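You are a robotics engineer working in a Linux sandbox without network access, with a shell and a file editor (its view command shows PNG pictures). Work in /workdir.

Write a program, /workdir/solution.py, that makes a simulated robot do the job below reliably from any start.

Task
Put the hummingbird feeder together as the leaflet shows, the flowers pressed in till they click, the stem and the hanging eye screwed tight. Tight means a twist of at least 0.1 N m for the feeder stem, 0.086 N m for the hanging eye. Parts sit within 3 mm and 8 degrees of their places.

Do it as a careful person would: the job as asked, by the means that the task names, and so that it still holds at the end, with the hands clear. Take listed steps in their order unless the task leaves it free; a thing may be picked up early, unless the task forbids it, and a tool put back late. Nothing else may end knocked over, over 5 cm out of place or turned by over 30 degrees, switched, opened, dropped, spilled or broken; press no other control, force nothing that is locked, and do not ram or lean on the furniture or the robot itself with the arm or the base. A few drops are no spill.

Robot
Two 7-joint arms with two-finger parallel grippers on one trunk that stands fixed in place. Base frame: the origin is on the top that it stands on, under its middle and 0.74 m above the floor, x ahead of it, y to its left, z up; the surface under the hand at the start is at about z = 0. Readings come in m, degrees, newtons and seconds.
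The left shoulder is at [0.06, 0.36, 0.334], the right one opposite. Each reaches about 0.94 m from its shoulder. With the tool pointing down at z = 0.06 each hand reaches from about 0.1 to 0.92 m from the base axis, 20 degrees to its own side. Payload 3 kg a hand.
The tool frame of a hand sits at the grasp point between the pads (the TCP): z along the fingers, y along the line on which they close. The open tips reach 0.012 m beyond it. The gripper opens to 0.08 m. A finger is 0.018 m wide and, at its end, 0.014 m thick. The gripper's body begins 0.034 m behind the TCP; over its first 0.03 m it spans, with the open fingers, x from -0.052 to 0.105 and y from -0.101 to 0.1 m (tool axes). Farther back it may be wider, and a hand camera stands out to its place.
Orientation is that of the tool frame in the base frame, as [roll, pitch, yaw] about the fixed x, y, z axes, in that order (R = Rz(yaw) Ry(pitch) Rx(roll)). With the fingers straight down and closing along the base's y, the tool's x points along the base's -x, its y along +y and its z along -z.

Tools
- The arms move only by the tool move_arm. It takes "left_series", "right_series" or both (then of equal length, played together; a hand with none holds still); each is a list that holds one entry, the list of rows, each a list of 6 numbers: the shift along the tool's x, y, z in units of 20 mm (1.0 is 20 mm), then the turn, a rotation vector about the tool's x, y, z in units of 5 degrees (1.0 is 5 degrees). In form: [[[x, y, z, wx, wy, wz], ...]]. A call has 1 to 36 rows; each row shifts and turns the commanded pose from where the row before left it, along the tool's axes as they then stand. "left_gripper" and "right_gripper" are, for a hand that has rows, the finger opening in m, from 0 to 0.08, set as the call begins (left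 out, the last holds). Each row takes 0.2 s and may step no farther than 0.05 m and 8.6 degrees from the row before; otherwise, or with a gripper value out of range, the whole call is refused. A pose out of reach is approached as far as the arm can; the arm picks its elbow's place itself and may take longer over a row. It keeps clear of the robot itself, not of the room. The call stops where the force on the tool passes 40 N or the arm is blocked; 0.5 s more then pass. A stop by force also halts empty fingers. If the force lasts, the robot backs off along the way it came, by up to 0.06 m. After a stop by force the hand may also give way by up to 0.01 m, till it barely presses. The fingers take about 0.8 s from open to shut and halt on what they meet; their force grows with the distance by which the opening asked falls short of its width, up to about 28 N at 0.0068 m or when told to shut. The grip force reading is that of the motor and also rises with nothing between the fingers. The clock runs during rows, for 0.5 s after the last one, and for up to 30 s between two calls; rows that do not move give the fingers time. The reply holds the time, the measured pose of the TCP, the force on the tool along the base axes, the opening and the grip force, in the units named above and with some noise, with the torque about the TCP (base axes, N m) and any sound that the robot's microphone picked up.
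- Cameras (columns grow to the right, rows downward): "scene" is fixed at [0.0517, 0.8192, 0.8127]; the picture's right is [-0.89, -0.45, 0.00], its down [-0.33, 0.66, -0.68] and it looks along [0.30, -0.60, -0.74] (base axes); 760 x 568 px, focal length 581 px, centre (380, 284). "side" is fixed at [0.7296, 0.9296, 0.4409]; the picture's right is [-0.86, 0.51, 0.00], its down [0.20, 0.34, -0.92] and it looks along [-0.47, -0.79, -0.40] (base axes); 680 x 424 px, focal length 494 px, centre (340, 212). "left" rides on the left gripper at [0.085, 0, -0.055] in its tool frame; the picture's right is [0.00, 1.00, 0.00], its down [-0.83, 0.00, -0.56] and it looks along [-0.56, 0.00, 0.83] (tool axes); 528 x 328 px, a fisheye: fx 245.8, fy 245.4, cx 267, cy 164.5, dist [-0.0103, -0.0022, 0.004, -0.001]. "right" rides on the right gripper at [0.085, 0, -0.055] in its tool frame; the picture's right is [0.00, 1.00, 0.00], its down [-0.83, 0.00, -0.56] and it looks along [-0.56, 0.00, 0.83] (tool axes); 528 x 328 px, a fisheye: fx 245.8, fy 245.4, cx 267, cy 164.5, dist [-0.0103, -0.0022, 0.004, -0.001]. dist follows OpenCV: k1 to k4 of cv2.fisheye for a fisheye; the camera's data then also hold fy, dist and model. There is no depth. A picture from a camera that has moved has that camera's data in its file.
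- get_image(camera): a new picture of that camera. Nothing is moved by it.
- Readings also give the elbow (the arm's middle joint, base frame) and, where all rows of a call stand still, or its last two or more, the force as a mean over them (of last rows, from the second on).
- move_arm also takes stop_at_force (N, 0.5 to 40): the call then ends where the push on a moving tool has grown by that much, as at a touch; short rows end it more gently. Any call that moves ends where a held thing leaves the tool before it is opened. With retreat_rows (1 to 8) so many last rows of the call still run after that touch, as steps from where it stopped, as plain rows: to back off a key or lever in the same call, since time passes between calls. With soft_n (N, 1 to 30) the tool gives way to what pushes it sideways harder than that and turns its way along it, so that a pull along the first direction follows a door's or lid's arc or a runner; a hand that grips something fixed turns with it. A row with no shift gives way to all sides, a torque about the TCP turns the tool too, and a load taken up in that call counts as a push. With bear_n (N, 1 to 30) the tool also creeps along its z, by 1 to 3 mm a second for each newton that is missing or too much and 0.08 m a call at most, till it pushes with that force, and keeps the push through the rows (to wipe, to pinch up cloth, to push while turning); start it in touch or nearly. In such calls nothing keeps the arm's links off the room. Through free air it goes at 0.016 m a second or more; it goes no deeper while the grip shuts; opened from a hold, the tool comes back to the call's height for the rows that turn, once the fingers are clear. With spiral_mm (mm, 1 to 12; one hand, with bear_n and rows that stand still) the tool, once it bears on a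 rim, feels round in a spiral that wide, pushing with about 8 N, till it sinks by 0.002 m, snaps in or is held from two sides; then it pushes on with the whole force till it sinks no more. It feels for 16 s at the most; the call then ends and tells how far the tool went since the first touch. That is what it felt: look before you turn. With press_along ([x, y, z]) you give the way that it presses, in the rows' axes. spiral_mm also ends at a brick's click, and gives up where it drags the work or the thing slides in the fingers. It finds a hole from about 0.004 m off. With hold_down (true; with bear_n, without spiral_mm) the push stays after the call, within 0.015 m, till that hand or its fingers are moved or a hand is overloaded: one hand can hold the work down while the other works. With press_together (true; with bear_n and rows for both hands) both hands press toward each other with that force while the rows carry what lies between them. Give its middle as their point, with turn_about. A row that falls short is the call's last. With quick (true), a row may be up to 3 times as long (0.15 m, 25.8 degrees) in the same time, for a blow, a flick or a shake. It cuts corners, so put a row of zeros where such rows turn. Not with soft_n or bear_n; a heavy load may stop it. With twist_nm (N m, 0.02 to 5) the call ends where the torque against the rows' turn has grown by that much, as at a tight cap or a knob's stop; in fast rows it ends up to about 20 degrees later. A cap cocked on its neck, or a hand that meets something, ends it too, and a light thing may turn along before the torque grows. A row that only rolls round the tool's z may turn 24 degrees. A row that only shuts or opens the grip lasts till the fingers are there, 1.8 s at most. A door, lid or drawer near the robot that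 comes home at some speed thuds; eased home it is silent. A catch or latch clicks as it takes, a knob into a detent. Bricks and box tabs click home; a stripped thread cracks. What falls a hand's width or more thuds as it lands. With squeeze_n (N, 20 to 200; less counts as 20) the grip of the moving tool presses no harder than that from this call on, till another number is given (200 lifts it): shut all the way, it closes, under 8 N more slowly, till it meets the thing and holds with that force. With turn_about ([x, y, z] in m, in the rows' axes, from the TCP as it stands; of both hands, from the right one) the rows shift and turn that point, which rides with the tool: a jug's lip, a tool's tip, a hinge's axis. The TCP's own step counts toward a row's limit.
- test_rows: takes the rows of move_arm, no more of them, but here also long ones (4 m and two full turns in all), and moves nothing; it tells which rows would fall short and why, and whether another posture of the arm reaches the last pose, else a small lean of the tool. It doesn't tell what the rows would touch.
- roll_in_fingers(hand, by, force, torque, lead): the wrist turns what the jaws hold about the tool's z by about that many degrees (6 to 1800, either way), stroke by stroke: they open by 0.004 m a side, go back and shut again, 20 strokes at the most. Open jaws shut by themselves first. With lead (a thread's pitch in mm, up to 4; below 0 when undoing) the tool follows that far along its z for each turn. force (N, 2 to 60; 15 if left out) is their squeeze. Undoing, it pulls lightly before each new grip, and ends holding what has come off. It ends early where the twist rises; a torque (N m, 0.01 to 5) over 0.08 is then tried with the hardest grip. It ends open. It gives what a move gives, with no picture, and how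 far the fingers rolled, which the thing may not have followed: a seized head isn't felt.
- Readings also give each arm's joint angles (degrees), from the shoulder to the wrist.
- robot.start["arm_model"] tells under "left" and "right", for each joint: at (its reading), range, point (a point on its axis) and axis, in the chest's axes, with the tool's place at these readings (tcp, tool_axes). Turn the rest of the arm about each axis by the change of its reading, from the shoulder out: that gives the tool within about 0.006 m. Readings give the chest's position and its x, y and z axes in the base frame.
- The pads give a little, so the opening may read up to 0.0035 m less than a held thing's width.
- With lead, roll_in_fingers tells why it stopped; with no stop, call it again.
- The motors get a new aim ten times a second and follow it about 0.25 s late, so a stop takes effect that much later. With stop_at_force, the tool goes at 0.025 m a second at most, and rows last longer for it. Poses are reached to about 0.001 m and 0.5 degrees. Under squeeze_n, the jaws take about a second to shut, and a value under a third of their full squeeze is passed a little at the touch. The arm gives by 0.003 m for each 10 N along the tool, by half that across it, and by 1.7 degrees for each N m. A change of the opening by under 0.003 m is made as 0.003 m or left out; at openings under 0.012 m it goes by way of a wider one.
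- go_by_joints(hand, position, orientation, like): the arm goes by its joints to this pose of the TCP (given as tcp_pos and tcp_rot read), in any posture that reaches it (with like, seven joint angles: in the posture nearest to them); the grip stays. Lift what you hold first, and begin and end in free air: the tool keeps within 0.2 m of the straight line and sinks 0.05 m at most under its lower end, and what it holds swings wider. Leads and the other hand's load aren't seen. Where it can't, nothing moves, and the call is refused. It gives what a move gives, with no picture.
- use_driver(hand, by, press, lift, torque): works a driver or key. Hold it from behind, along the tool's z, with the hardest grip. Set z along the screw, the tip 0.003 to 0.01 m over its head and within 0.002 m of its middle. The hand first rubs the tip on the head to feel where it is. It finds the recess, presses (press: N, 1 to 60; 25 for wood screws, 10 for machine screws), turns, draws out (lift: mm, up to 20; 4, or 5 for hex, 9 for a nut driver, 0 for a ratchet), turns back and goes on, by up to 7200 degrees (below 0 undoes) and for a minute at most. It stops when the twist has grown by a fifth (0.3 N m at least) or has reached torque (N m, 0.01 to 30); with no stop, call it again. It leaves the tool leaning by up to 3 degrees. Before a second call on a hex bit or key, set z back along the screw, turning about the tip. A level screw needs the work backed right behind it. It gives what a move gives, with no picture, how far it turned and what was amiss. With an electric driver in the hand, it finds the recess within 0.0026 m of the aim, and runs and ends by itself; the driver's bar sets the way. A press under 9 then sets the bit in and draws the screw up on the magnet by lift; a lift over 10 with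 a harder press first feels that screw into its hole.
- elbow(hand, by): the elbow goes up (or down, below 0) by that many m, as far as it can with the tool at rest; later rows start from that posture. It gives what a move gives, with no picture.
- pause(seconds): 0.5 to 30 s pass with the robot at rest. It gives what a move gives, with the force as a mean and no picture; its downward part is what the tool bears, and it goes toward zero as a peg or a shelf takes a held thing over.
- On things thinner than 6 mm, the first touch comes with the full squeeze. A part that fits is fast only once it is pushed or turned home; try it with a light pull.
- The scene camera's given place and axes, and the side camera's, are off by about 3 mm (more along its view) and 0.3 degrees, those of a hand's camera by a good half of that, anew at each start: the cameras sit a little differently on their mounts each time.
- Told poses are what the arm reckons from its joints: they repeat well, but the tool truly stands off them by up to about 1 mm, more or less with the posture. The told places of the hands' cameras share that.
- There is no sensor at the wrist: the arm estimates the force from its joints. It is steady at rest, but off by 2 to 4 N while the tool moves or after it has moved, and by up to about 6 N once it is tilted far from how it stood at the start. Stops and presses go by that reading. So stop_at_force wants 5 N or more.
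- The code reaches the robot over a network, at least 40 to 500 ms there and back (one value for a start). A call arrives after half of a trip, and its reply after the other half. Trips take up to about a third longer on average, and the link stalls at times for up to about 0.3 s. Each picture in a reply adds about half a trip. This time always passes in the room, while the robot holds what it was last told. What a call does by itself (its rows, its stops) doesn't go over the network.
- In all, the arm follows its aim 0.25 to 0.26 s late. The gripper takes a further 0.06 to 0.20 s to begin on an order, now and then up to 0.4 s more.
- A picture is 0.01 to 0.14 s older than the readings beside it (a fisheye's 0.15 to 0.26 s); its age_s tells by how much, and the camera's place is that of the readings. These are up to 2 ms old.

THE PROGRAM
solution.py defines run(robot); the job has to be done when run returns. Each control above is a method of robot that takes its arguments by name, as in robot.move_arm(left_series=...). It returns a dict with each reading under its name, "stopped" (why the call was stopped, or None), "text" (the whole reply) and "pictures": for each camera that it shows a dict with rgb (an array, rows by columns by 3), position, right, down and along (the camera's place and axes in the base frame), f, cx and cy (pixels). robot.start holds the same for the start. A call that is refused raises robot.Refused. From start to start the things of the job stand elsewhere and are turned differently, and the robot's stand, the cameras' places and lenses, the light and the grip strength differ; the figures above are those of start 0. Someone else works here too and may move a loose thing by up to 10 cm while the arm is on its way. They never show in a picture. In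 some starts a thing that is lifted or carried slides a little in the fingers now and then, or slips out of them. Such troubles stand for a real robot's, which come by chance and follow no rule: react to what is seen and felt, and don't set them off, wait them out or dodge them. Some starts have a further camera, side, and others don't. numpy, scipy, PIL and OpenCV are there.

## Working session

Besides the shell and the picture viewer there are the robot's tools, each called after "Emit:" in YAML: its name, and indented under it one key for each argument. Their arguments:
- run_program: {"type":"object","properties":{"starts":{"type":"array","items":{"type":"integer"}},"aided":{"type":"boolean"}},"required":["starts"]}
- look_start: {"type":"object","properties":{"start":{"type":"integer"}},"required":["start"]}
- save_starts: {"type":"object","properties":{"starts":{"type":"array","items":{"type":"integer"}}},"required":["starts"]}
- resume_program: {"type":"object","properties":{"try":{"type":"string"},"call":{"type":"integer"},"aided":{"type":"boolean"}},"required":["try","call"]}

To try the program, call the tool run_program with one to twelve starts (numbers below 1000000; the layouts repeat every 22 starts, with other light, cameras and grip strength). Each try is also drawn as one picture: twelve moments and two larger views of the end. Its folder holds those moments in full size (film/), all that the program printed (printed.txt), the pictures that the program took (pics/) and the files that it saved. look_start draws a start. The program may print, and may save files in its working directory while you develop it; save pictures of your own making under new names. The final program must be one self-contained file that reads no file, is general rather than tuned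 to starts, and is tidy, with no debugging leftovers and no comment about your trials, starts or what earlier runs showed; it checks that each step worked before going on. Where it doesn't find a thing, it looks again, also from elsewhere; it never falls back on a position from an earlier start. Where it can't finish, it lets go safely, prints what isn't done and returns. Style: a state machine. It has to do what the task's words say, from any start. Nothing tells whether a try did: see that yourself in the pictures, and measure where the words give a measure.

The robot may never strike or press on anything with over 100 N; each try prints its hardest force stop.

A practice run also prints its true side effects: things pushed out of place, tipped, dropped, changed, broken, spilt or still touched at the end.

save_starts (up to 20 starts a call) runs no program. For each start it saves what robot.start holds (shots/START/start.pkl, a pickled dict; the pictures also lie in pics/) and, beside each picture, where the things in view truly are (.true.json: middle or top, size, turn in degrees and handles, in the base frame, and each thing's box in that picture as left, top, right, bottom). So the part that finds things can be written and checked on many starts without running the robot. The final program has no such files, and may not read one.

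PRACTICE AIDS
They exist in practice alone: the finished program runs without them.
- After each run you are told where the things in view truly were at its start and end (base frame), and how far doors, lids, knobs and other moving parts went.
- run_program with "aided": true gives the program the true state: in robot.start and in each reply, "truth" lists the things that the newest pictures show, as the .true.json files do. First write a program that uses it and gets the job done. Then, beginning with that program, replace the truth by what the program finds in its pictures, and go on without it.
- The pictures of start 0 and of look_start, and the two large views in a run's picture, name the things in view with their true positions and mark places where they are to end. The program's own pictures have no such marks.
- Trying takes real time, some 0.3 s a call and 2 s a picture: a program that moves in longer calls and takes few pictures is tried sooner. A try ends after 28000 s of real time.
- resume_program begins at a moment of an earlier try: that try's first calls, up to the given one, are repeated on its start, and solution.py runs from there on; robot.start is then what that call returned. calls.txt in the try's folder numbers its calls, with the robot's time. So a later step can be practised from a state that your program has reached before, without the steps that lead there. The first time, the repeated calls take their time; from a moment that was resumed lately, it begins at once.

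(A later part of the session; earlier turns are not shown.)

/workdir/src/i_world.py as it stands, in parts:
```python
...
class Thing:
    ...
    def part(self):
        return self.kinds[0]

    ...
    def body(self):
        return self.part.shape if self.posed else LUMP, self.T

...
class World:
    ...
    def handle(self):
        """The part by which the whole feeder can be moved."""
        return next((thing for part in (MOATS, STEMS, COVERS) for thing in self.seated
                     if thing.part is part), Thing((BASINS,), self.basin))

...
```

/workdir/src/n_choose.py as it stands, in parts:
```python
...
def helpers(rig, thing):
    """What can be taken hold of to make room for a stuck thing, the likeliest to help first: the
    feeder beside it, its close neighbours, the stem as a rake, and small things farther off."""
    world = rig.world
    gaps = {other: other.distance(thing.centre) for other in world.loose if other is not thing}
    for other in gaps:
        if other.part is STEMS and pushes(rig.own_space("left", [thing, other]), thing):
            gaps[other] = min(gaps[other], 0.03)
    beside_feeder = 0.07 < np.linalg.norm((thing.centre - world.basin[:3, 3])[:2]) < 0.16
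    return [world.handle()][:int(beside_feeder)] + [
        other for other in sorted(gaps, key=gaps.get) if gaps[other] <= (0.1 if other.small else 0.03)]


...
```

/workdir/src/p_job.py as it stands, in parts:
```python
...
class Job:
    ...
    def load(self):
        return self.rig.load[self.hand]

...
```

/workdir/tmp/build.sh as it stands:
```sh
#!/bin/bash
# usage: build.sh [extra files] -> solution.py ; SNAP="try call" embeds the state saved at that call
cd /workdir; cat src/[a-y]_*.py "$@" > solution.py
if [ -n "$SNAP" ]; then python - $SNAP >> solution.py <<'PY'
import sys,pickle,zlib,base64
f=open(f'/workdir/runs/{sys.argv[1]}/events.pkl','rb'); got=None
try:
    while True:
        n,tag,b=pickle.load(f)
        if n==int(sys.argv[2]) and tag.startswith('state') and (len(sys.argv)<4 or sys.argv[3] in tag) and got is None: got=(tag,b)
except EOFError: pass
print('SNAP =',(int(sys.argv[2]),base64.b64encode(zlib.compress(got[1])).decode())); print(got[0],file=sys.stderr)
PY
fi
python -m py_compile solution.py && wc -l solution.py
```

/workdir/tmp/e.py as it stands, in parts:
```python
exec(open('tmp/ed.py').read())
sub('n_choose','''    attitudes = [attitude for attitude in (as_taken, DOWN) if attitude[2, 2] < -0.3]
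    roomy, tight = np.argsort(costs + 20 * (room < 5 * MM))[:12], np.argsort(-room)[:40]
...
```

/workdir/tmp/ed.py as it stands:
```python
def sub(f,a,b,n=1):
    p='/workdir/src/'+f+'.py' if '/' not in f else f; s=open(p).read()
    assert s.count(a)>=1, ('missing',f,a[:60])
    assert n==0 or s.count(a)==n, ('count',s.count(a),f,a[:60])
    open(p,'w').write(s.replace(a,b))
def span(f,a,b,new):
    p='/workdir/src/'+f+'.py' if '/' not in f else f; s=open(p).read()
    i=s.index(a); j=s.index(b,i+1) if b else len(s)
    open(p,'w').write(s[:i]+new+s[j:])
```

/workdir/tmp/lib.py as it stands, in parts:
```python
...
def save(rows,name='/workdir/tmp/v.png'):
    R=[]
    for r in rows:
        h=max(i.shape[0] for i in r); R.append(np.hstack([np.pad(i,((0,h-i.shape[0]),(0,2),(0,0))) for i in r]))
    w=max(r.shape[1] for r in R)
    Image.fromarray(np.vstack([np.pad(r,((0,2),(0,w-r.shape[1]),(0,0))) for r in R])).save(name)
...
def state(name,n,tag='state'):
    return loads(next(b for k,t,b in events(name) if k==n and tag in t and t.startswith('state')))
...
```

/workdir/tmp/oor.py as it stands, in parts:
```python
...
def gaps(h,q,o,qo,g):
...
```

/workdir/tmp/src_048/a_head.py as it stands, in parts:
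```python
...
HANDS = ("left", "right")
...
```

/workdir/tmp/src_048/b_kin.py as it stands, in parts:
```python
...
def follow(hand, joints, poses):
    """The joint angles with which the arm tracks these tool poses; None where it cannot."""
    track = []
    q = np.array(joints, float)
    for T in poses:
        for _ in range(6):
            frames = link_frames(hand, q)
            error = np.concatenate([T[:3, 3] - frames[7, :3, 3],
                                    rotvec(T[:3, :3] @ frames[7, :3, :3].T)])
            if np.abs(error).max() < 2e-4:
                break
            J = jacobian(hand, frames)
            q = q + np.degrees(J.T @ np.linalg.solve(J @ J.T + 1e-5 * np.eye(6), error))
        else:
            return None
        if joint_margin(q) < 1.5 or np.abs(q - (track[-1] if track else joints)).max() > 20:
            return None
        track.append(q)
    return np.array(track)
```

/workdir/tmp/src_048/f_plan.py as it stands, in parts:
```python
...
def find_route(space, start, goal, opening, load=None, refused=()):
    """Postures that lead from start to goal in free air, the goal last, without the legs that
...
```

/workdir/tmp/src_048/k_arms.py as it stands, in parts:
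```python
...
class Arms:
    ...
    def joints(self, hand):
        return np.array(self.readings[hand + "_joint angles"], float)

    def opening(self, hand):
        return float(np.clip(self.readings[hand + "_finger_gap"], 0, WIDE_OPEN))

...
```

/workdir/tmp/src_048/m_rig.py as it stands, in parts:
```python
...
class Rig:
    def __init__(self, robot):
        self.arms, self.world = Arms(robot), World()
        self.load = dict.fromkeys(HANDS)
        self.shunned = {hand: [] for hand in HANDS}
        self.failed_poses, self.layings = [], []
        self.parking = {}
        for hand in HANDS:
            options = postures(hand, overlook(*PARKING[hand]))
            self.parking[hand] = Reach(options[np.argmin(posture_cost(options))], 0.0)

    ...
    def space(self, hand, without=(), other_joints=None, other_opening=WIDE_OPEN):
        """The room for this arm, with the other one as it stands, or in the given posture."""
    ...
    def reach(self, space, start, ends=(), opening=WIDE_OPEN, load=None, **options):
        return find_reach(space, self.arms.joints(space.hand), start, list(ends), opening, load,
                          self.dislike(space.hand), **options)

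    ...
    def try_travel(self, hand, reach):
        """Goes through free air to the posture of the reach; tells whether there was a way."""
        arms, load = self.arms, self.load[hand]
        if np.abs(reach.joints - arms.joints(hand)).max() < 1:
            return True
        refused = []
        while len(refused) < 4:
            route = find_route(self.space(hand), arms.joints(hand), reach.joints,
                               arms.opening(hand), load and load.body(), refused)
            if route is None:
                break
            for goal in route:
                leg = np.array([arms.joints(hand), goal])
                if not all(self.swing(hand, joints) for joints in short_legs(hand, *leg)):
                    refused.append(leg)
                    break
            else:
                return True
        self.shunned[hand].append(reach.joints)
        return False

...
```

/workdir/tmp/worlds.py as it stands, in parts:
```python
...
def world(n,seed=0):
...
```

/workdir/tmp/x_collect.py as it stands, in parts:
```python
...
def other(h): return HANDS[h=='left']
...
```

```bash
cd /workdir; export OMP_NUM_THREADS=1 OPENBLAS_NUM_THREADS=1; python - <<'E'
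exec(open('tmp/ed.py').read())
sub('m_rig','''        self.shunned = {hand: [] for hand in HANDS}
''','''        self.shunned, self.refused = ({hand: [] for hand in HANDS} for _ in range(2))
''')
sub('m_rig','''        refused = []
        while len(refused) < 4:
            route = find_route(self.space(hand), arms.joints(hand), reach.joints,
                               arms.opening(hand), load and load.body(), refused)
''','''        for _ in range(6):
            route = find_route(self.space(hand), arms.joints(hand), reach.joints,
                               arms.opening(hand), load and load.body(), self.refused[hand])
''')
sub('m_rig','''                    refused.append(leg)
''','''                    self.refused[hand].append(leg)
''')
sub('n_choose','''    return [world.handle()][:int(beside_feeder)] + [
        other for other in sorted(gaps, key=gaps.get) if gaps[other] <= (0.1 if other.small else 0.03)]
''','''    near = [other for other in gaps if gaps[other] <= (0.1 if other.small else 0.03)]
    return ([world.handle()] if beside_feeder else []) + sorted(near, key=gaps.get)
''')
E
python - <<'E'
exec(open('/workdir/tmp/lib.py').read())
job=state('048_start606',334,'make_room'); print([(t.part.name,t.centre) for t in helpers(job.rig,job.thing)])
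r=Rig.__init__; print('ok')
E
tmp/build.sh tmp/z_dev.py; cat tmp/chk.py
```

```text
[('feeding flower', array([ 0.22, -0.54,  0.01])), ('feeding flower', array([ 0.24, -0.56,  0.04]))]
ok
3298 solution.py
import sys,re,glob
for d in sorted(glob.glob(f'/workdir/runs/{sys.argv[1]}_start*')):
    L=open(d+'/log.txt').read(); M=open(d+'/moves.txt').read()
    heard=re.findall(r"'heard': '([^']*)'",M); h={k:heard.count(k) for k in set(heard)}
    out=[d.split('/')[-1],h]
    T=[l for l in L.splitlines() if 'TRUE' in l]
    w=lambda a:(a+180)%360-180
    if T:
        for l in T:
            if 'engage' in l: out.append('off'+re.search(r'off (\[[^]]*\])',l)[1].replace('  ',' ')+' z'+l.split()[-1])
        es=[l for l in T if 'engage' in l]
        s0=float(re.search(r'stem-basin (\S+)',[l for l in es if 'eye-stem' not in l][-1])[1])
        sm=[float(re.search(r'stem-basin (\S+)',l)[1]) for l in T if 'eye-stem' not in l][-1]
        s1=float(re.search(r'stem-basin (\S+)',T[-1])[1]); out.append('stem over %.0f then %.0f'%(w(s0-sm),w(s0-s1)))
        if 'eye-stem' in T[-1]:
            e0=float(re.search(r'eye-stem (\S+)',es[-1])[1]); out.append('eye over %.0f'%w(e0-float(re.search(r'eye-stem (\S+)',T[-1])[1])))
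    out.append('extra screws %d'%L.count('TIGHTEN -> SCREW')); out.append('tests %d'%L.count(' TEST '))
    hops=[int(b)-int(a) for a,b in re.findall(r'\[(\d+) \d+s\] ALIGN -> INSERT.*\n(?:.*  fit.*\n)*\[(\d+) \d+s\] INSERT',L)]; out.append('insert calls %s'%[x for x in hops if x>2])
    print(*out)
```

Emit:
run_program:
  starts: [430,431,432,433,434,435,436,437,438,439,440,452]

```text
start 430: the program ran to its end; ended at 2008 s after 1276 calls; force stops 0; side effects: none; picture: runs/050_start430/film.png
truly, at the start (base frame, m): feeder basin middle [0.353, -0.25, 0.032], turned -2.0 degrees; feeder cover middle [0.213, -0.01, 0.011], turned 29.0 degrees; perch middle [0.466, -0.508, 0.014], turned 101.0 degrees; perch middle [0.295, -0.709, 0.009], turned -135.0 degrees; perch middle [0.119, -0.461, 0.009], turned 75.0 degrees; perch middle [0.185, -0.377, 0.009], turned -54.0 degrees; rain guard middle [0.448, 0.003, 0.024], turned -87.0 degrees; bead middle [0.471, 0.235, 0.009], turned 145.0 degrees; ant moat middle [0.31, 0.169, 0.015], turned -127.0 degrees; feeding flower middle [0.361, -0.112, 0.012], turned -118.0 degrees; feeding flower middle [0.502, -0.465, 0.012], turned 73.0 degrees; feeding flower middle [0.223, -0.545, 0.014], turned -122.0 degrees; feeding flower middle [0.172, -0.636, 0.012], turned -114.0 degrees; feeder stem middle [0.408, -0.468, 0.081], turned -90.0 degrees; hanging eye middle [0.422, 0.177, 0.012], turned -166.0 degrees; leaflet middle [0.657, -0.205, 0.133], turned -89.0 degrees
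truly, at the end (base frame, m): feeder basin middle [0.353, -0.255, 0.032], turned -7.0 degrees; feeder cover middle [0.353, -0.254, 0.045], turned 82.0 degrees; perch middle [0.251, -0.242, 0.028], turned 173.0 degrees; perch middle [0.456, -0.268, 0.028], turned -7.0 degrees; perch middle [0.366, -0.152, 0.028], turned 83.0 degrees; perch middle [0.34, -0.357, 0.028], turned -97.0 degrees; rain guard middle [0.354, -0.255, 0.126], turned -126.0 degrees; bead middle [0.353, -0.255, 0.159], turned 39.0 degrees; ant moat middle [0.353, -0.255, 0.183], turned 157.0 degrees; feeding flower middle [0.36, -0.202, 0.044], turned -86.0 degrees; feeding flower middle [0.405, -0.262, 0.044], turned 62.0 degrees; feeding flower middle [0.3, -0.247, 0.044], turned -38.0 degrees; feeding flower middle [0.345, -0.307, 0.044], turned -48.0 degrees; feeder stem middle [0.353, -0.255, 0.131], turned 8.0 degrees; hanging eye middle [0.353, -0.255, 0.218], turned 158.0 degrees; drying block middle [0.335, -0.505, 0.013], turned -90.0 degrees
seated 14 t 2008 cpu 212 ['266 choose: no perch is to be seen', '351 choose: no perch is to be seen', '397 put_down: the right arm has no way for its next move', '397 put_down: the right arm has no way for its next move', '605 inspect: the feeding flower cannot be made out'] 6

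start 431: the program ran to its end; ended at 2282 s after 1294 calls; force stops 0; side effects: none; picture: runs/050_start431/film.png
truly, at the start (base frame, m): feeder basin middle [0.212, 0.053, 0.032], turned 75.0 degrees; feeder cover middle [0.284, 0.28, 0.011], turned 177.0 degrees; perch middle [0.449, 0.026, 0.009], turned 168.0 degrees; perch middle [0.491, -0.282, 0.014], turned 133.0 degrees; perch middle [0.315, -0.452, 0.014], turned 157.0 degrees; perch middle [0.523, -0.191, 0.009], turned -54.0 degrees; rain guard middle [0.452, 0.242, 0.024], turned 91.0 degrees; bead middle [0.343, 0.517, 0.009], turned 107.0 degrees; ant moat middle [0.63, 0.365, 0.015], turned 176.0 degrees; feeding flower middle [0.397, -0.077, 0.012], turned -15.0 degrees; feeding flower middle [0.196, -0.316, 0.012], turned 113.0 degrees; feeding flower middle [0.398, -0.022, 0.012], turned 155.0 degrees; feeding flower middle [0.473, -0.436, 0.012], turned -81.0 degrees; feeder stem middle [0.431, -0.241, 0.081], turned -86.0 degrees; hanging eye middle [0.566, 0.267, 0.012], turned -88.0 degrees; leaflet middle [0.677, 0.012, 0.133], turned -88.0 degrees
truly, at the end (base frame, m): feeder basin middle [0.216, 0.059, 0.032], turned 75.0 degrees; feeder cover middle [0.216, 0.058, 0.045], turned -14.0 degrees; perch middle [0.189, -0.041, 0.028], turned -105.0 degrees; perch middle [0.243, 0.159, 0.028], turned 75.0 degrees; perch middle [0.116, 0.086, 0.028], turned 165.0 degrees; perch middle [0.316, 0.031, 0.028], turned -15.0 degrees; rain guard middle [0.216, 0.058, 0.126], turned 111.0 degrees; bead middle [0.216, 0.059, 0.159], turned 28.0 degrees; ant moat middle [0.216, 0.059, 0.183], turned 120.0 degrees; feeding flower middle [0.268, 0.045, 0.044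], turned -24.0 degrees; feeding flower middle [0.165, 0.071, 0.044], turned 96.0 degrees; feeding flower middle [0.203, 0.007, 0.044], turned 163.0 degrees; feeding flower middle [0.23, 0.11, 0.044], turned -173.0 degrees; feeder stem middle [0.216, 0.059, 0.131], turned 0.0 degrees; hanging eye middle [0.216, 0.059, 0.218], turned 173.0 degrees
seated 14 t 2282 cpu 208 ['147 hand_over: the perch has left the fingers', '218 align: the perch has left the fingers', '365 fetch: the fingers missed the feeder cover', '412 align: the feeder cover has left the fingers', '1072 put_down: the hanging eye has left the fingers'] 5

start 432: the program ran to its end; ended at 2171 s after 1222 calls; force stops 0; side effects: none; picture: runs/050_start432/film.png
truly, at the start (base frame, m): feeder basin middle [0.449, -0.106, 0.032], turned -2.0 degrees; feeder cover middle [0.169, 0.123, 0.011], turned -14.0 degrees; perch middle [0.185, -0.057, 0.009], turned -11.0 degrees; perch middle [0.112, -0.176, 0.009], turned 100.0 degrees; perch middle [0.294, -0.296, 0.009], turned 20.0 degrees; perch middle [0.394, -0.601, 0.014], turned 138.0 degrees; rain guard middle [0.54, 0.192, 0.024], turned 11.0 degrees; bead middle [0.406, 0.063, 0.009], turned 27.0 degrees; ant moat middle [0.376, 0.15, 0.015], turned -111.0 degrees; feeding flower middle [0.282, -0.176, 0.012], turned 141.0 degrees; feeding flower middle [0.234, -0.573, 0.012], turned 156.0 degrees; feeding flower middle [0.581, -0.534, 0.012], turned -130.0 degrees; feeding flower middle [0.383, -0.254, 0.012], turned -37.0 degrees; feeder stem middle [0.531, -0.376, 0.081], turned -90.0 degrees; hanging eye middle [0.191, 0.32, 0.012], turned 0.0 degrees; drying block middle [0.459, -0.413, 0.013], turned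 -90.0 degrees
truly, at the end (base frame, m): feeder basin middle [0.337, -0.074, 0.032], turned -2.0 degrees; feeder cover middle [0.337, -0.074, 0.045], turned -92.0 degrees; perch middle [0.34, 0.03, 0.028], turned 88.0 degrees; perch middle [0.234, -0.07, 0.028], turned 178.0 degrees; perch middle [0.441, -0.077, 0.028], turned -2.0 degrees; perch middle [0.334, -0.177, 0.028], turned -92.0 degrees; rain guard middle [0.337, -0.074, 0.126], turned -100.0 degrees; bead middle [0.337, -0.074, 0.159], turned -135.0 degrees; ant moat middle [0.337, -0.074, 0.183], turned -96.0 degrees; feeding flower middle [0.284, -0.072, 0.044], turned 148.0 degrees; feeding flower middle [0.339, -0.021, 0.044], turned -103.0 degrees; feeding flower middle [0.39, -0.075, 0.044], turned 47.0 degrees; feeding flower middle [0.336, -0.126, 0.044], turned -4.0 degrees; feeder stem middle [0.337, -0.074, 0.131], turned 56.0 degrees; hanging eye middle [0.337, -0.074, 0.218], turned 174.0 degrees; drying block middle [0.459, -0.414, 0.013], turned -90.0 degrees
seated 14 t 2171 cpu 220 ['180 fetch: the perch has left the fingers', '269 review: the arms find no place to look from', '448 put_down: the feeding flower has left the fingers', '492 fetch: the feeding flower has left the fingers'] 4

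start 433: the program ran to its end; ended at 1450 s after 1025 calls; force stops 0; side effects: none; picture: runs/050_start433/film.png
truly, at the start (base frame, m): feeder basin middle [0.326, 0.204, 0.032], turned -92.0 degrees; feeder cover middle [0.258, 0.441, 0.011], turned -102.0 degrees; perch middle [0.131, 0.133, 0.009], turned -62.0 degrees; perch middle [0.512, -0.037, 0.009], turned 52.0 degrees; perch middle [0.48, 0.11, 0.009], turned -76.0 degrees; perch middle [0.289, -0.314, 0.009], turned -85.0 degrees; rain guard middle [0.666, 0.555, 0.024], turned -27.0 degrees; bead middle [0.399, 0.529, 0.009], turned -49.0 degrees; ant moat middle [0.327, 0.635, 0.015], turned 78.0 degrees; feeding flower middle [0.216, 0.0, 0.012], turned 111.0 degrees; feeding flower middle [0.334, 0.055, 0.012], turned -137.0 degrees; feeding flower middle [0.183, -0.137, 0.012], turned -3.0 degrees; feeding flower middle [0.206, -0.252, 0.012], turned 156.0 degrees; feeder stem middle [0.408, -0.068, 0.081], turned -90.0 degrees; hanging eye middle [0.527, 0.294, 0.012], turned 79.0 degrees; leaflet middle [0.666, 0.173, 0.133], turned -90.0 degrees
truly, at the end (base frame, m): feeder basin middle [0.331, 0.217, 0.032], turned -92.0 degrees; feeder cover middle [0.332, 0.217, 0.045], turned 178.0 degrees; perch middle [0.328, 0.113, 0.028], turned -92.0 degrees; perch middle [0.228, 0.221, 0.028], turned 178.0 degrees; perch middle [0.435, 0.213, 0.028], turned -2.0 degrees; perch middle [0.335, 0.32, 0.028], turned 88.0 degrees; rain guard middle [0.331, 0.217, 0.126], turned -176.0 degrees; bead middle [0.331, 0.217, 0.159], turned -119.0 degrees; ant moat middle [0.331, 0.217, 0.183], turned -34.0 degrees; feeding flower middle [0.385, 0.215, 0.044], turned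 148.0 degrees; feeding flower middle [0.33, 0.164, 0.044], turned -161.0 degrees; feeding flower middle [0.334, 0.27, 0.044], turned 83.0 degrees; feeding flower middle [0.279, 0.219, 0.044], turned 164.0 degrees; feeder stem middle [0.331, 0.217, 0.131], turned 21.0 degrees; hanging eye middle [0.331, 0.217, 0.218], turned -160.0 degrees; short herb box middle [0.407, -0.887, 0.086], turned -90.0 degrees
seated 14 t 1450 cpu 110 [] 0

start 434: the program ran to its end; ended at 1395 s after 1031 calls; force stops 1, the hardest at 40 N; side effects: none; picture: runs/050_start434/film.png
truly, at the start (base frame, m): feeder basin middle [0.29, 0.186, 0.032], turned 179.0 degrees; feeder cover middle [0.216, 0.419, 0.011], turned 76.0 degrees; perch middle [0.556, -0.169, 0.009], turned -34.0 degrees; perch middle [0.073, -0.203, 0.009], turned 88.0 degrees; perch middle [0.435, -0.215, 0.025], turned 118.0 degrees; perch middle [0.173, -0.182, 0.009], turned -62.0 degrees; rain guard middle [0.565, 0.416, 0.024], turned -85.0 degrees; bead middle [0.41, 0.573, 0.009], turned 55.0 degrees; ant moat middle [0.219, 0.585, 0.015], turned -153.0 degrees; feeding flower middle [0.456, -0.019, 0.012], turned 28.0 degrees; feeding flower middle [0.487, 0.102, 0.012], turned 117.0 degrees; feeding flower middle [0.407, 0.096, 0.012], turned -64.0 degrees; feeding flower middle [0.201, -0.078, 0.012], turned 58.0 degrees; feeder stem middle [0.408, -0.068, 0.081], turned -90.0 degrees; hanging eye middle [0.364, 0.491, 0.012], turned 28.0 degrees; leaflet middle [0.661, 0.101, 0.133], turned -86.0 degrees
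truly, at the end (base frame, m): feeder basin middle [0.294, 0.198, 0.032], turned 179.0 degrees; feeder cover middle [0.294, 0.198, 0.045], turned -2.0 degrees; perch middle [0.19, 0.2, 0.028], turned 179.0 degrees; perch middle [0.295, 0.302, 0.028], turned 89.0 degrees; perch middle [0.397, 0.197, 0.028], turned -1.0 degrees; perch middle [0.292, 0.095, 0.028], turned -91.0 degrees; rain guard middle [0.294, 0.199, 0.126], turned 173.0 degrees; bead middle [0.294, 0.199, 0.159], turned -38.0 degrees; ant moat middle [0.294, 0.198, 0.183], turned 104.0 degrees; feeding flower middle [0.241, 0.2, 0.044], turned -90.0 degrees; feeding flower middle [0.347, 0.197, 0.044], turned 66.0 degrees; feeding flower middle [0.292, 0.145, 0.044], turned 98.0 degrees; feeding flower middle [0.295, 0.251, 0.044], turned 78.0 degrees; feeder stem middle [0.294, 0.198, 0.131], turned -13.0 degrees; hanging eye middle [0.294, 0.198, 0.218], turned -150.0 degrees; short herb box middle [0.407, -0.887, 0.086], turned -90.0 degrees
seated 14 t 1395 cpu 129 [] 0

start 435: the program ran to its end; ended at 1395 s after 948 calls; force stops 0; side effects: none; picture: runs/050_start435/film.png
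truly, at the start (base frame, m): feeder basin middle [0.342, 0.072, 0.032], turned -91.0 degrees; feeder cover middle [0.365, 0.3, 0.011], turned -173.0 degrees; perch middle [0.492, -0.195, 0.009], turned -88.0 degrees; perch middle [0.35, -0.438, 0.009], turned -73.0 degrees; perch middle [0.477, -0.026, 0.009], turned 160.0 degrees; perch middle [0.338, -0.317, 0.026], turned -90.0 degrees; rain guard middle [0.596, 0.379, 0.024], turned 82.0 degrees; bead middle [0.258, 0.594, 0.009], turned 122.0 degrees; ant moat middle [0.354, 0.438, 0.015], turned 15.0 degrees; feeding flower middle [0.452, -0.244, 0.012], turned 93.0 degrees; feeding flower middle [0.232, -0.372, 0.012], turned -136.0 degrees; feeding flower middle [0.2, -0.049, 0.012], turned -62.0 degrees; feeding flower middle [0.214, -0.128, 0.012], turned -39.0 degrees; feeder stem middle [0.408, -0.168, 0.081], turned -90.0 degrees; hanging eye middle [0.282, 0.497, 0.012], turned -121.0 degrees; leaflet middle [0.654, 0.032, 0.133], turned -94.0 degrees
truly, at the end (base frame, m): feeder basin middle [0.347, 0.084, 0.032], turned -91.0 degrees; feeder cover middle [0.347, 0.084, 0.045], turned 179.0 degrees; perch middle [0.345, -0.02, 0.028], turned -91.0 degrees; perch middle [0.35, 0.187, 0.028], turned 89.0 degrees; perch middle [0.244, 0.086, 0.028], turned 179.0 degrees; perch middle [0.451, 0.081, 0.028], turned -1.0 degrees; rain guard middle [0.347, 0.084, 0.126], turned -47.0 degrees; bead middle [0.347, 0.084, 0.159], turned 22.0 degrees; ant moat middle [0.347, 0.084, 0.183], turned -55.0 degrees; feeding flower middle [0.348, 0.137, 0.044], turned 141.0 degrees; feeding flower middle [0.346, 0.031, 0.044], turned -122.0 degrees; feeding flower middle [0.4, 0.083, 0.044], turned -11.0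 degrees; feeding flower middle [0.294, 0.085, 0.044], turned 110.0 degrees; feeder stem middle [0.347, 0.084, 0.131], turned -69.0 degrees; hanging eye middle [0.347, 0.084, 0.218], turned -158.0 degrees
seated 14 t 1395 cpu 113 [] 0

start 436: the program ran to its end; ended at 1571 s after 1052 calls; force stops 0; side effects: none; picture: runs/050_start436/film.png
truly, at the start (base frame, m): feeder basin middle [0.335, -0.224, 0.032], turned -92.0 degrees; feeder cover middle [0.217, 0.064, 0.011], turned 43.0 degrees; perch middle [0.499, -0.376, 0.009], turned 167.0 degrees; perch middle [0.534, -0.151, 0.009], turned 32.0 degrees; perch middle [0.112, -0.63, 0.009], turned 27.0 degrees; perch middle [0.325, -0.727, 0.009], turned -61.0 degrees; rain guard middle [0.43, 0.043, 0.024], turned -105.0 degrees; bead middle [0.516, 0.217, 0.009], turned 24.0 degrees; ant moat middle [0.294, 0.236, 0.015], turned 20.0 degrees; feeding flower middle [0.19, -0.255, 0.012], turned 106.0 degrees; feeding flower middle [0.214, -0.463, 0.012], turned -77.0 degrees; feeding flower middle [0.504, -0.469, 0.012], turned -154.0 degrees; feeding flower middle [0.458, -0.578, 0.012], turned -11.0 degrees; feeder stem middle [0.416, -0.473, 0.081], turned -92.0 degrees; hanging eye middle [0.433, -0.082, 0.012], turned -163.0 degrees; drying block middle [0.342, -0.508, 0.013], turned -92.0 degrees
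truly, at the end (base frame, m): feeder basin middle [0.344, -0.227, 0.032], turned -92.0 degrees; feeder cover middle [0.344, -0.226, 0.045], turned -3.0 degrees; perch middle [0.24, -0.224, 0.028], turned 178.0 degrees; perch middle [0.448, -0.229, 0.028], turned -2.0 degrees; perch middle [0.347, -0.123, 0.028], turned 88.0 degrees; perch middle [0.341, -0.33, 0.028], turned -92.0 degrees; rain guard middle [0.344, -0.227, 0.126], turned -135.0 degrees; bead middle [0.345, -0.227, 0.159], turned -65.0 degrees; ant moat middle [0.345, -0.227, 0.183], turned -26.0 degrees; feeding flower middle [0.347, -0.174, 0.044], turned 159.0 degrees; feeding flower middle [0.291, -0.224, 0.044], turned -12.0 degrees; feeding flower middle [0.397, -0.229, 0.044], turned -113.0 degrees; feeding flower middle [0.341, -0.279, 0.044], turned -4.0 degrees; feeder stem middle [0.344, -0.227, 0.131], turned -24.0 degrees; hanging eye middle [0.344, -0.227, 0.218], turned 162.0 degrees; drying block middle [0.342, -0.508, 0.013], turned -92.0 degrees
seated 14 t 1571 cpu 123 ['412 choose: no feeding flower is to be seen'] 1

start 437: the program ran to its end; ended at 1913 s after 1173 calls; force stops 1, the hardest at 42 N; side effects: none; picture: runs/050_start437/film.png
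truly, at the start (base frame, m): feeder basin middle [0.347, 0.038, 0.032], turned -89.0 degrees; feeder cover middle [0.289, 0.337, 0.011], turned -75.0 degrees; perch middle [0.096, -0.198, 0.009], turned 180.0 degrees; perch middle [0.419, -0.442, 0.009], turned -64.0 degrees; perch middle [0.115, -0.078, 0.009], turned -56.0 degrees; perch middle [0.186, -0.437, 0.009], turned -159.0 degrees; rain guard middle [0.51, 0.316, 0.024], turned -100.0 degrees; bead middle [0.386, 0.208, 0.009], turned -16.0 degrees; ant moat middle [0.312, 0.485, 0.015], turned -74.0 degrees; feeding flower middle [0.473, -0.238, 0.012], turned -118.0 degrees; feeding flower middle [0.54, -0.064, 0.012], turned -48.0 degrees; feeding flower middle [0.456, -0.135, 0.012], turned -77.0 degrees; feeding flower middle [0.196, -0.261, 0.012], turned 25.0 degrees; feeder stem middle [0.406, -0.205, 0.081], turned -90.0 degrees; hanging eye middle [0.388, 0.483, 0.012], turned -72.0 degrees; leaflet middle [0.679, -0.044, 0.133], turned -89.0 degrees
truly, at the end (base frame, m): feeder basin middle [0.352, 0.038, 0.032], turned -89.0 degrees; feeder cover middle [0.352, 0.038, 0.045], turned 0.0 degrees; perch middle [0.455, 0.04, 0.028], turned 1.0 degrees; perch middle [0.248, 0.037, 0.028], turned -179.0 degrees; perch middle [0.35, 0.142, 0.028], turned 91.0 degrees; perch middle [0.353, -0.066, 0.028], turned -89.0 degrees; rain guard middle [0.352, 0.038, 0.126], turned -81.0 degrees; bead middle [0.352, 0.038, 0.159], turned -150.0 degrees; ant moat middle [0.352, 0.037, 0.183], turned -117.0 degrees; feeding flower middle [0.299, 0.038, 0.044], turned -90.0 degrees; feeding flower middle [0.352, -0.015, 0.044], turned -20.0 degrees; feeding flower middle [0.405, 0.038, 0.044], turned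 146.0 degrees; feeder stem middle [0.352, 0.038, 0.131], turned -76.0 degrees; hanging eye middle [0.352, 0.038, 0.218], turned -164.0 degrees
seated 14 t 1912 cpu 174 ['187 fetch: the fingers missed the perch', '801 inspect: the rain guard cannot be made out'] 2

start 438: the program ran to its end; ended at 1739 s after 1218 calls; force stops 0; side effects: none; picture: runs/050_start438/film.png
truly, at the start (base frame, m): feeder basin middle [0.17, 0.174, 0.032], turned 84.0 degrees; feeder cover middle [0.335, 0.43, 0.011], turned -3.0 degrees; perch middle [0.18, -0.158, 0.009], turned -134.0 degrees; perch middle [0.362, -0.083, 0.026], turned -90.0 degrees; perch middle [0.512, 0.001, 0.009], turned -62.0 degrees; perch middle [0.135, -0.222, 0.009], turned 55.0 degrees; rain guard middle [0.446, 0.196, 0.024], turned 14.0 degrees; bead middle [0.499, 0.498, 0.009], turned -133.0 degrees; ant moat middle [0.451, 0.603, 0.015], turned -139.0 degrees; feeding flower middle [0.294, -0.303, 0.012], turned 54.0 degrees; feeding flower middle [0.427, 0.048, 0.012], turned -53.0 degrees; feeding flower middle [0.176, -0.004, 0.012], turned 37.0 degrees; feeding flower middle [0.474, -0.131, 0.012], turned 156.0 degrees; feeder stem middle [0.432, -0.07, 0.081], turned -90.0 degrees; hanging eye middle [0.468, 0.722, 0.012], turned -33.0 degrees; leaflet middle [0.661, 0.137, 0.133], turned -94.0 degrees
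truly, at the end (base frame, m): feeder basin middle [0.228, 0.178, 0.032], turned 78.0 degrees; feeder cover middle [0.228, 0.178, 0.045], turned 78.0 degrees; perch middle [0.206, 0.077, 0.028], turned -102.0 degrees; perch middle [0.329, 0.156, 0.028], turned -12.0 degrees; perch middle [0.126, 0.2, 0.028], turned 168.0 degrees; perch middle [0.249, 0.279, 0.028], turned 78.0 degrees; rain guard middle [0.228, 0.178, 0.126], turned 31.0 degrees; bead middle [0.228, 0.178, 0.159], turned 155.0 degrees; ant moat middle [0.227, 0.178, 0.183], turned 116.0 degrees; feeding flower middle [0.176, 0.189, 0.044], turned 159.0 degrees; feeding flower middle [0.216, 0.126, 0.044], turned -91.0 degrees; feeding flower middle [0.279, 0.167, 0.044], turned -143.0 degrees; feeding flower middle [0.239, 0.23, 0.044], turned 46.0 degrees; feeder stem middle [0.228, 0.178, 0.131], turned -73.0 degrees; hanging eye middle [0.228, 0.178, 0.218], turned 146.0 degrees; short herb box middle [0.407, -0.887, 0.086], turned -90.0 degrees
seated 14 t 1739 cpu 144 [] 0

start 439: the program ran to its end; ended at 1445 s after 951 calls; force stops 0; side effects: none; picture: runs/050_start439/film.png
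truly, at the start (base frame, m): feeder basin middle [0.369, 0.215, 0.032], turned 159.0 degrees; feeder cover middle [0.22, 0.468, 0.011], turned -104.0 degrees; perch middle [0.464, -0.314, 0.009], turned 35.0 degrees; perch middle [0.185, -0.057, 0.009], turned 172.0 degrees; perch middle [0.117, -0.184, 0.009], turned 98.0 degrees; perch middle [0.146, 0.084, 0.009], turned -11.0 degrees; rain guard middle [0.594, 0.571, 0.024], turned -7.0 degrees; bead middle [0.353, 0.445, 0.009], turned -156.0 degrees; ant moat middle [0.119, 0.642, 0.015], turned -126.0 degrees; feeding flower middle [0.175, 0.195, 0.012], turned 94.0 degrees; feeding flower middle [0.504, -0.009, 0.012], turned 172.0 degrees; feeding flower middle [0.413, 0.068, 0.012], turned 179.0 degrees; feeding flower middle [0.299, -0.304, 0.012], turned -55.0 degrees; feeder stem middle [0.443, -0.068, 0.081], turned -90.0 degrees; hanging eye middle [0.327, 0.618, 0.012], turned -110.0 degrees; leaflet middle [0.676, 0.204, 0.133], turned -91.0 degrees
truly, at the end (base frame, m): feeder basin middle [0.367, 0.229, 0.032], turned 158.0 degrees; feeder cover middle [0.367, 0.228, 0.045], turned -112.0 degrees; perch middle [0.405, 0.325, 0.028], turned 68.0 degrees; perch middle [0.33, 0.132, 0.028], turned -112.0 degrees; perch middle [0.271, 0.267, 0.028], turned 158.0 degrees; perch middle [0.464, 0.191, 0.028], turned -22.0 degrees; rain guard middle [0.367, 0.229, 0.126], turned -67.0 degrees; bead middle [0.367, 0.228, 0.159], turned 160.0 degrees; ant moat middle [0.367, 0.228, 0.183], turned 122.0 degrees; feeding flower middle [0.347, 0.179, 0.044], turned -22.0 degrees; feeding flower middle [0.387, 0.278, 0.044], turned 158.0 degrees; feeding flower middle [0.416, 0.209, 0.044], turned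 -7.0 degrees; feeding flower middle [0.318, 0.248, 0.044], turned -31.0 degrees; feeder stem middle [0.367, 0.229, 0.131], turned 99.0 degrees; hanging eye middle [0.367, 0.229, 0.218], turned -157.0 degrees; short herb box middle [0.407, -0.887, 0.086], turned -90.0 degrees
seated 14 t 1445 cpu 121 [] 0

start 440: the program ran to its end; ended at 1866 s after 1228 calls; force stops 1, the hardest at 40 N; side effects: none; picture: runs/050_start440/film.png
truly, at the start (base frame, m): feeder basin middle [0.214, 0.117, 0.032], turned -170.0 degrees; feeder cover middle [0.22, 0.371, 0.011], turned -176.0 degrees; perch middle [0.338, -0.113, 0.026], turned -90.0 degrees; perch middle [0.484, -0.134, 0.009], turned -71.0 degrees; perch middle [0.408, -0.377, 0.009], turned -153.0 degrees; perch middle [0.342, -0.37, 0.014], turned 53.0 degrees; rain guard middle [0.411, 0.348, 0.024], turned -76.0 degrees; bead middle [0.464, 0.543, 0.009], turned 73.0 degrees; ant moat middle [0.287, 0.542, 0.015], turned -139.0 degrees; feeding flower middle [0.447, 0.06, 0.012], turned 130.0 degrees; feeding flower middle [0.176, -0.184, 0.012], turned 155.0 degrees; feeding flower middle [0.169, -0.317, 0.012], turned -168.0 degrees; feeding flower middle [0.424, -0.007, 0.012], turned -10.0 degrees; feeder stem middle [0.408, -0.168, 0.081], turned -90.0 degrees; hanging eye middle [0.567, 0.463, 0.012], turned 135.0 degrees; leaflet middle [0.631, 0.032, 0.133], turned -91.0 degrees
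truly, at the end (base frame, m): feeder basin middle [0.207, 0.124, 0.032], turned -170.0 degrees; feeder cover middle [0.208, 0.124, 0.045], turned -170.0 degrees; perch middle [0.226, 0.022, 0.028], turned -80.0 degrees; perch middle [0.309, 0.142, 0.028], turned 10.0 degrees; perch middle [0.189, 0.226, 0.028], turned 100.0 degrees; perch middle [0.105, 0.105, 0.028], turned -170.0 degrees; rain guard middle [0.208, 0.124, 0.126], turned -133.0 degrees; bead middle [0.208, 0.124, 0.159], turned -41.0 degrees; ant moat middle [0.207, 0.124, 0.183], turned 121.0 degrees; feeding flower middle [0.217, 0.072, 0.044], turned 67.0 degrees; feeding flower middle [0.155, 0.114, 0.044], turned 120.0 degrees; feeding flower middle [0.198, 0.176, 0.044], turned -150.0 degrees; feeding flower middle [0.26, 0.133, 0.044], turned 0.0 degrees; feeder stem middle [0.207, 0.124, 0.131], turned 154.0 degrees; hanging eye middle [0.207, 0.124, 0.218], turned -162.0 degrees
seated 14 t 1866 cpu 209 ['78 fetch: the fingers missed the perch', '604 choose: no feeding flower is to be seen'] 2

start 452: the program ran to its end; ended at 1917 s after 1282 calls; force stops 0; side effects: none; picture: runs/050_start452/film.png
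truly, at the start (base frame, m): feeder basin middle [0.353, -0.25, 0.032], turned -2.0 degrees; feeder cover middle [0.213, -0.01, 0.011], turned 29.0 degrees; perch middle [0.466, -0.508, 0.014], turned 101.0 degrees; perch middle [0.295, -0.709, 0.009], turned -135.0 degrees; perch middle [0.119, -0.461, 0.009], turned 75.0 degrees; perch middle [0.185, -0.377, 0.009], turned -54.0 degrees; rain guard middle [0.448, 0.003, 0.024], turned -87.0 degrees; bead middle [0.471, 0.235, 0.009], turned 145.0 degrees; ant moat middle [0.31, 0.169, 0.015], turned -127.0 degrees; feeding flower middle [0.361, -0.112, 0.012], turned -118.0 degrees; feeding flower middle [0.502, -0.465, 0.012], turned 73.0 degrees; feeding flower middle [0.223, -0.545, 0.014], turned -122.0 degrees; feeding flower middle [0.172, -0.636, 0.012], turned -114.0 degrees; feeder stem middle [0.408, -0.468, 0.081], turned -90.0 degrees; hanging eye middle [0.422, 0.177, 0.012], turned -166.0 degrees; leaflet middle [0.657, -0.205, 0.133], turned -89.0 degrees
truly, at the end (base frame, m): feeder basin middle [0.361, -0.263, 0.032], turned -2.0 degrees; feeder cover middle [0.361, -0.263, 0.045], turned 87.0 degrees; perch middle [0.257, -0.259, 0.028], turned 178.0 degrees; perch middle [0.464, -0.267, 0.028], turned -2.0 degrees; perch middle [0.357, -0.366, 0.028], turned -92.0 degrees; perch middle [0.365, -0.159, 0.028], turned 88.0 degrees; rain guard middle [0.361, -0.263, 0.126], turned -132.0 degrees; bead middle [0.361, -0.263, 0.159], turned 95.0 degrees; ant moat middle [0.361, -0.263, 0.183], turned -172.0 degrees; feeding flower middle [0.414, -0.266, 0.044], turned -152.0 degrees; feeding flower middle [0.364, -0.21, 0.044], turned 77.0 degrees; feeding flower middle [0.308, -0.26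, 0.044], turned -33.0 degrees; feeding flower middle [0.358, -0.316, 0.044], turned -22.0 degrees; feeder stem middle [0.361, -0.263, 0.131], turned 156.0 degrees; hanging eye middle [0.361, -0.263, 0.218], turned 163.0 degrees; drying block middle [0.335, -0.505, 0.013], turned -90.0 degrees
seated 14 t 1917 cpu 219 ['262 choose: no perch is to be seen', '353 choose: no perch is to be seen', '400 put_down: the right arm has no way for its next move', '602 inspect: the feeding flower cannot be made out', '730 review: the arms find no place to look from'] 5
```

```bash
cd /workdir; python tmp/chk.py 050 | cut -c1-230; grep -v "  fit" runs/050_start432/log.txt | grep -n "SLIDE\|SETBACK\|survey" | cut -c1-140; grep -c "snap\|click" runs/050_start437/moves.txt; grep REFUSED runs/050_start430/log.txt | cut -c1-10,60-200 | head -30
```

```text
050_start430 {'snap': 4} extra screws 0 tests 0 insert calls [6]
050_start431 {'snap': 4, 'thud': 1} extra screws 0 tests 0 insert calls [36, 8, 3]
050_start432 {'snap': 4, 'thud': 1} extra screws 0 tests 0 insert calls []
050_start433 {'snap': 4} extra screws 0 tests 0 insert calls [40, 30, 3]
050_start434 {'snap': 4} extra screws 0 tests 0 insert calls [3]
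050_start435 {'snap': 4} extra screws 0 tests 0 insert calls [6, 3]
050_start436 {'snap': 4} extra screws 0 tests 0 insert calls [6, 14, 3]
050_start437 {'snap': 4} extra screws 0 tests 0 insert calls [44, 11]
050_start438 {'snap': 4} extra screws 0 tests 16 insert calls [3]
050_start439 {'snap': 4} extra screws 0 tests 0 insert calls [6, 4]
050_start440 {'snap': 4} extra screws 1 tests 0 insert calls [3]
050_start452 {'snap': 4} extra screws 0 tests 0 insert calls []
1:[24 40s]   survey [(' cover', 169, 121), (' guard', 539, 190), ('r stem', 530, -377), ('perch', 110, -178), ('perch', 394, -601), ('perch'
28:[180 323s] FETCH SETBACK the perch has left the fingers 
30:[207 367s]   survey [(' cover', 169, 121), (' guard', 540, 190), ('r stem', 531, -377), ('perch', 414, -669), ('flower', 383, -255), ('fl
41:[269 487s] REVIEW SETBACK the arms find no place to look from 
43:[296 531s]   survey [(' cover', 169, 121), (' guard', 540, 190), ('r stem', 531, -378), ('flower', 382, -255), ('flower', 235, -574), ('f
71:[448 800s] PUT_DOWN SETBACK the feeding flower has left the fingers 
73:[476 848s]   survey [(' guard', 540, 190), ('r stem', 530, -377), ('flower', 487, -204), ('flower', 236, -573), ('flower', 192, 327), ('b
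77:[492 889s] FETCH SETBACK the feeding flower has left the fingers 
79:[518 931s]   survey [(' guard', 540, 190), ('r stem', 530, -377), ('flower', 234, -574), ('flower', 191, 326), ('flower', 475, -197), ('b
93:[582 1052s] MAKE_ROOM -> SLIDE_FEEDER  cpu 0
94:[595 1095s] SLIDE_FEEDER -> SURVEY  cpu 1
95:[618 1132s]   survey [(' guard', 540, 190), ('r stem', 531, -377), ('flower', 472, -196), ('flower', 191, 325), ('bead', 376, 148), ('bea
4
[236 380s]y there; nothing moved right [-53.    6.7  27.4 160.3 160.2 -25.   -9.9] [-12. -17.   8. 161.  64.  23. -31.]
[396 661s]y there; nothing moved right [-33.    9.4  19.2 160.4 155.7 -25.5 -95.6] [ -1.   5.   9. 151.  67.   7. -38.]
[396 661s]y there; nothing moved right [-33.    9.4  19.2 160.4 155.7 -25.5 -95.6] [ -1.  -2.   9. 145.  70.  20. -42.]
[397 665s]y there; nothing moved right [ -8.    1.4  20.3 151.2  84.5 -12.3 -53.1] [ 11.  -7.  28. 142.  13.   0. -10.]
[397 665s]y there; nothing moved right [ -8.    1.4  20.3 151.2  84.5 -12.3 -53.1] [ 31.  14.  -4. 142. -29.  27.  27.]
[397 665s]y there; nothing moved right [ -8.    1.4  20.3 151.2  84.5 -12.3 -53.1] [ 31.  -9.  -1. 138. -17.  53.  15.]
[397 665s]y there; nothing moved right [ -8.    1.4  20.3 151.2  84.5 -12.3 -53.1] [  4.   3.  22. 150.  46.   4. -13.]
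[397 665s]y there; nothing moved right [ -8.    1.4  20.3 151.2  84.5 -12.3 -53.1] [ 75.  20. -44. 143.  -1.  24.   7.]
[397 665s]y there; nothing moved right [ -8.    1.4  20.3 151.2  84.5 -12.3 -53.1] [ 86.   2. -58. 142. -19.  39.  18.]
[397 665s]y there; nothing moved right [ -8.    1.4  20.3 151.2  84.5 -12.3 -53.1] [ 39.  -7. -17. 144.  27.  23. -14.]
[397 665s]y there; nothing moved right [ -8.    1.4  20.3 151.2  84.5 -12.3 -53.1] [ 38. -11. -14. 140.  26.  30. -15.]
[397 665s]y there; nothing moved right [ -8.    1.4  20.3 151.2  84.5 -12.3 -53.1] [ 20.   5.  10. 150.  49.   5. -13.]
[397 665s]y there; nothing moved right [ -8.    1.4  20.3 151.2  84.5 -12.3 -53.1] [  1.  -7. -20. 141.  56.  27. -30.]
```

View /workdir/runs/050_start437/film.png

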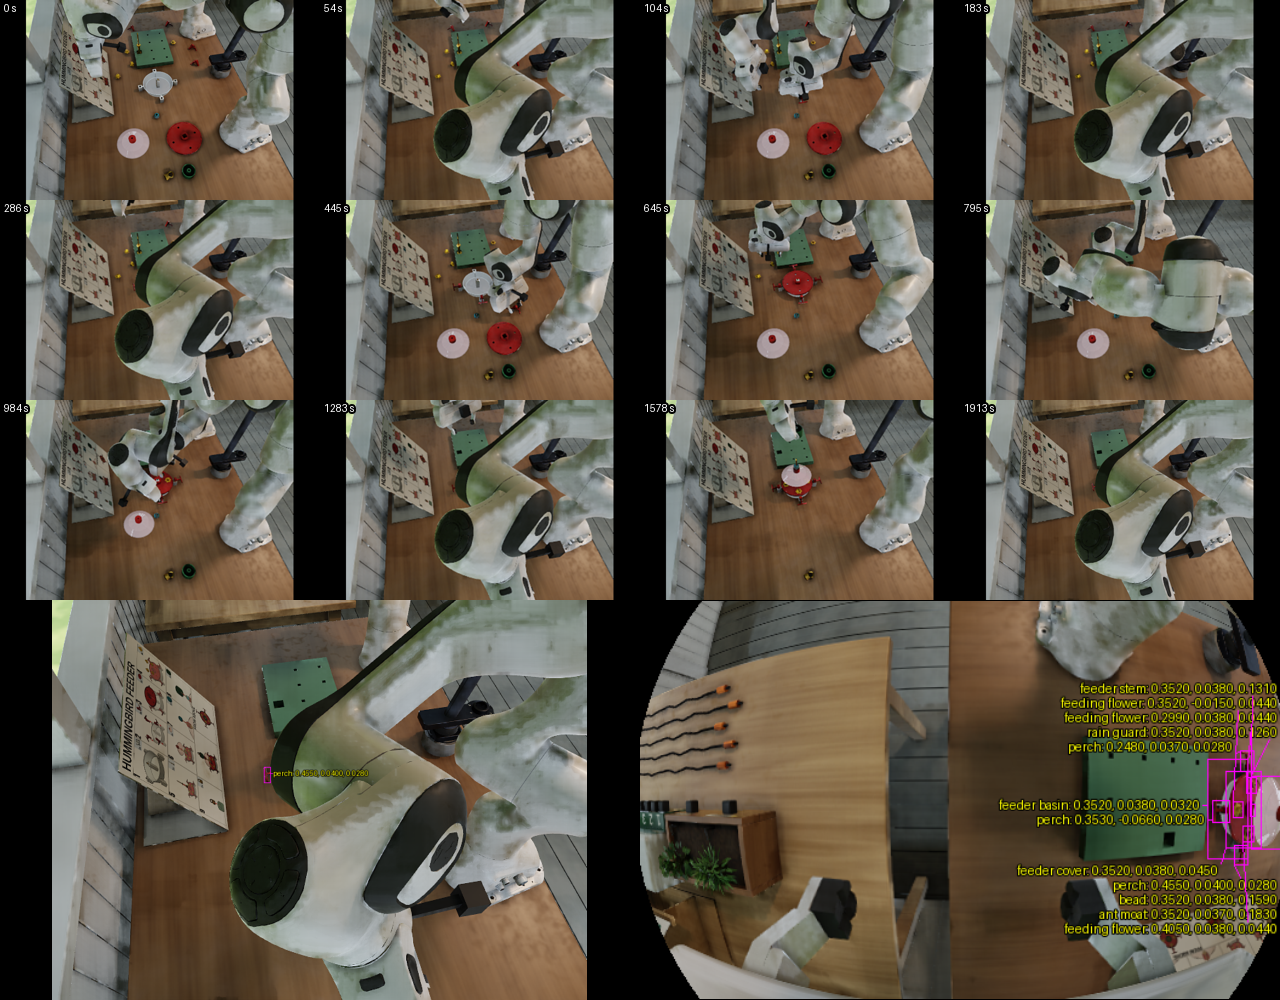

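```bash
cd /workdir; grep -v "  fit" runs/050_start437/log.txt | grep "REVIEW" | cut -c1-60; python - <<'E'
import os,json,numpy as np
from PIL import Image
d='runs/050_start437/pics/'
F=[f for f in sorted(os.listdir(d)) if f.endswith('left.json')]
S=[]
for f in F:
    j=json.load(open(d+f)); p=np.array(j['position'])
    if p[1]>0.12 and np.linalg.norm(p[:2]-(0.352,0.038))<0.3: S.append(f)
S=S[-4:]; print(S)
W=Image.new('RGB',(528*2,328*2))
for i,f in enumerate(S): W.paste(Image.open(d+f[:-5]+'.png').convert('RGB'),((i%2)*528,(i//2)*328))
W.save('tmp/v.png')
E
```

```text
[307 522s] CHOOSE -> REVIEW  cpu 0
[323 550s] REVIEW -> CHOOSE  cpu 1
[360 614s] CHOOSE -> REVIEW  cpu 0
[372 635s] REVIEW -> CHOOSE  cpu 0
[625 1048s] CHOOSE -> REVIEW  cpu 0
[636 1065s] REVIEW -> CHOOSE  cpu 0
[784 1286s] CHOOSE -> REVIEW  cpu 0
[795 1304s] REVIEW -> CHOOSE  cpu 0
[877 1445s] CHOOSE -> REVIEW  cpu 0
[886 1460s] REVIEW -> CHOOSE  cpu 0
[925 1521s] CHOOSE -> REVIEW  cpu 0
[936 1542s] REVIEW -> CHOOSE  cpu 0
[972 1603s] CHOOSE -> REVIEW  cpu 0
[982 1620s] REVIEW -> CHOOSE  cpu 0
[1163 1893s] CHOOSE -> REVIEW  cpu 0
[1172 1909s] REVIEW -> CHOOSE  cpu 0
['956_left.json', '978_left.json', '982_left.json', '990_left.json']
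```

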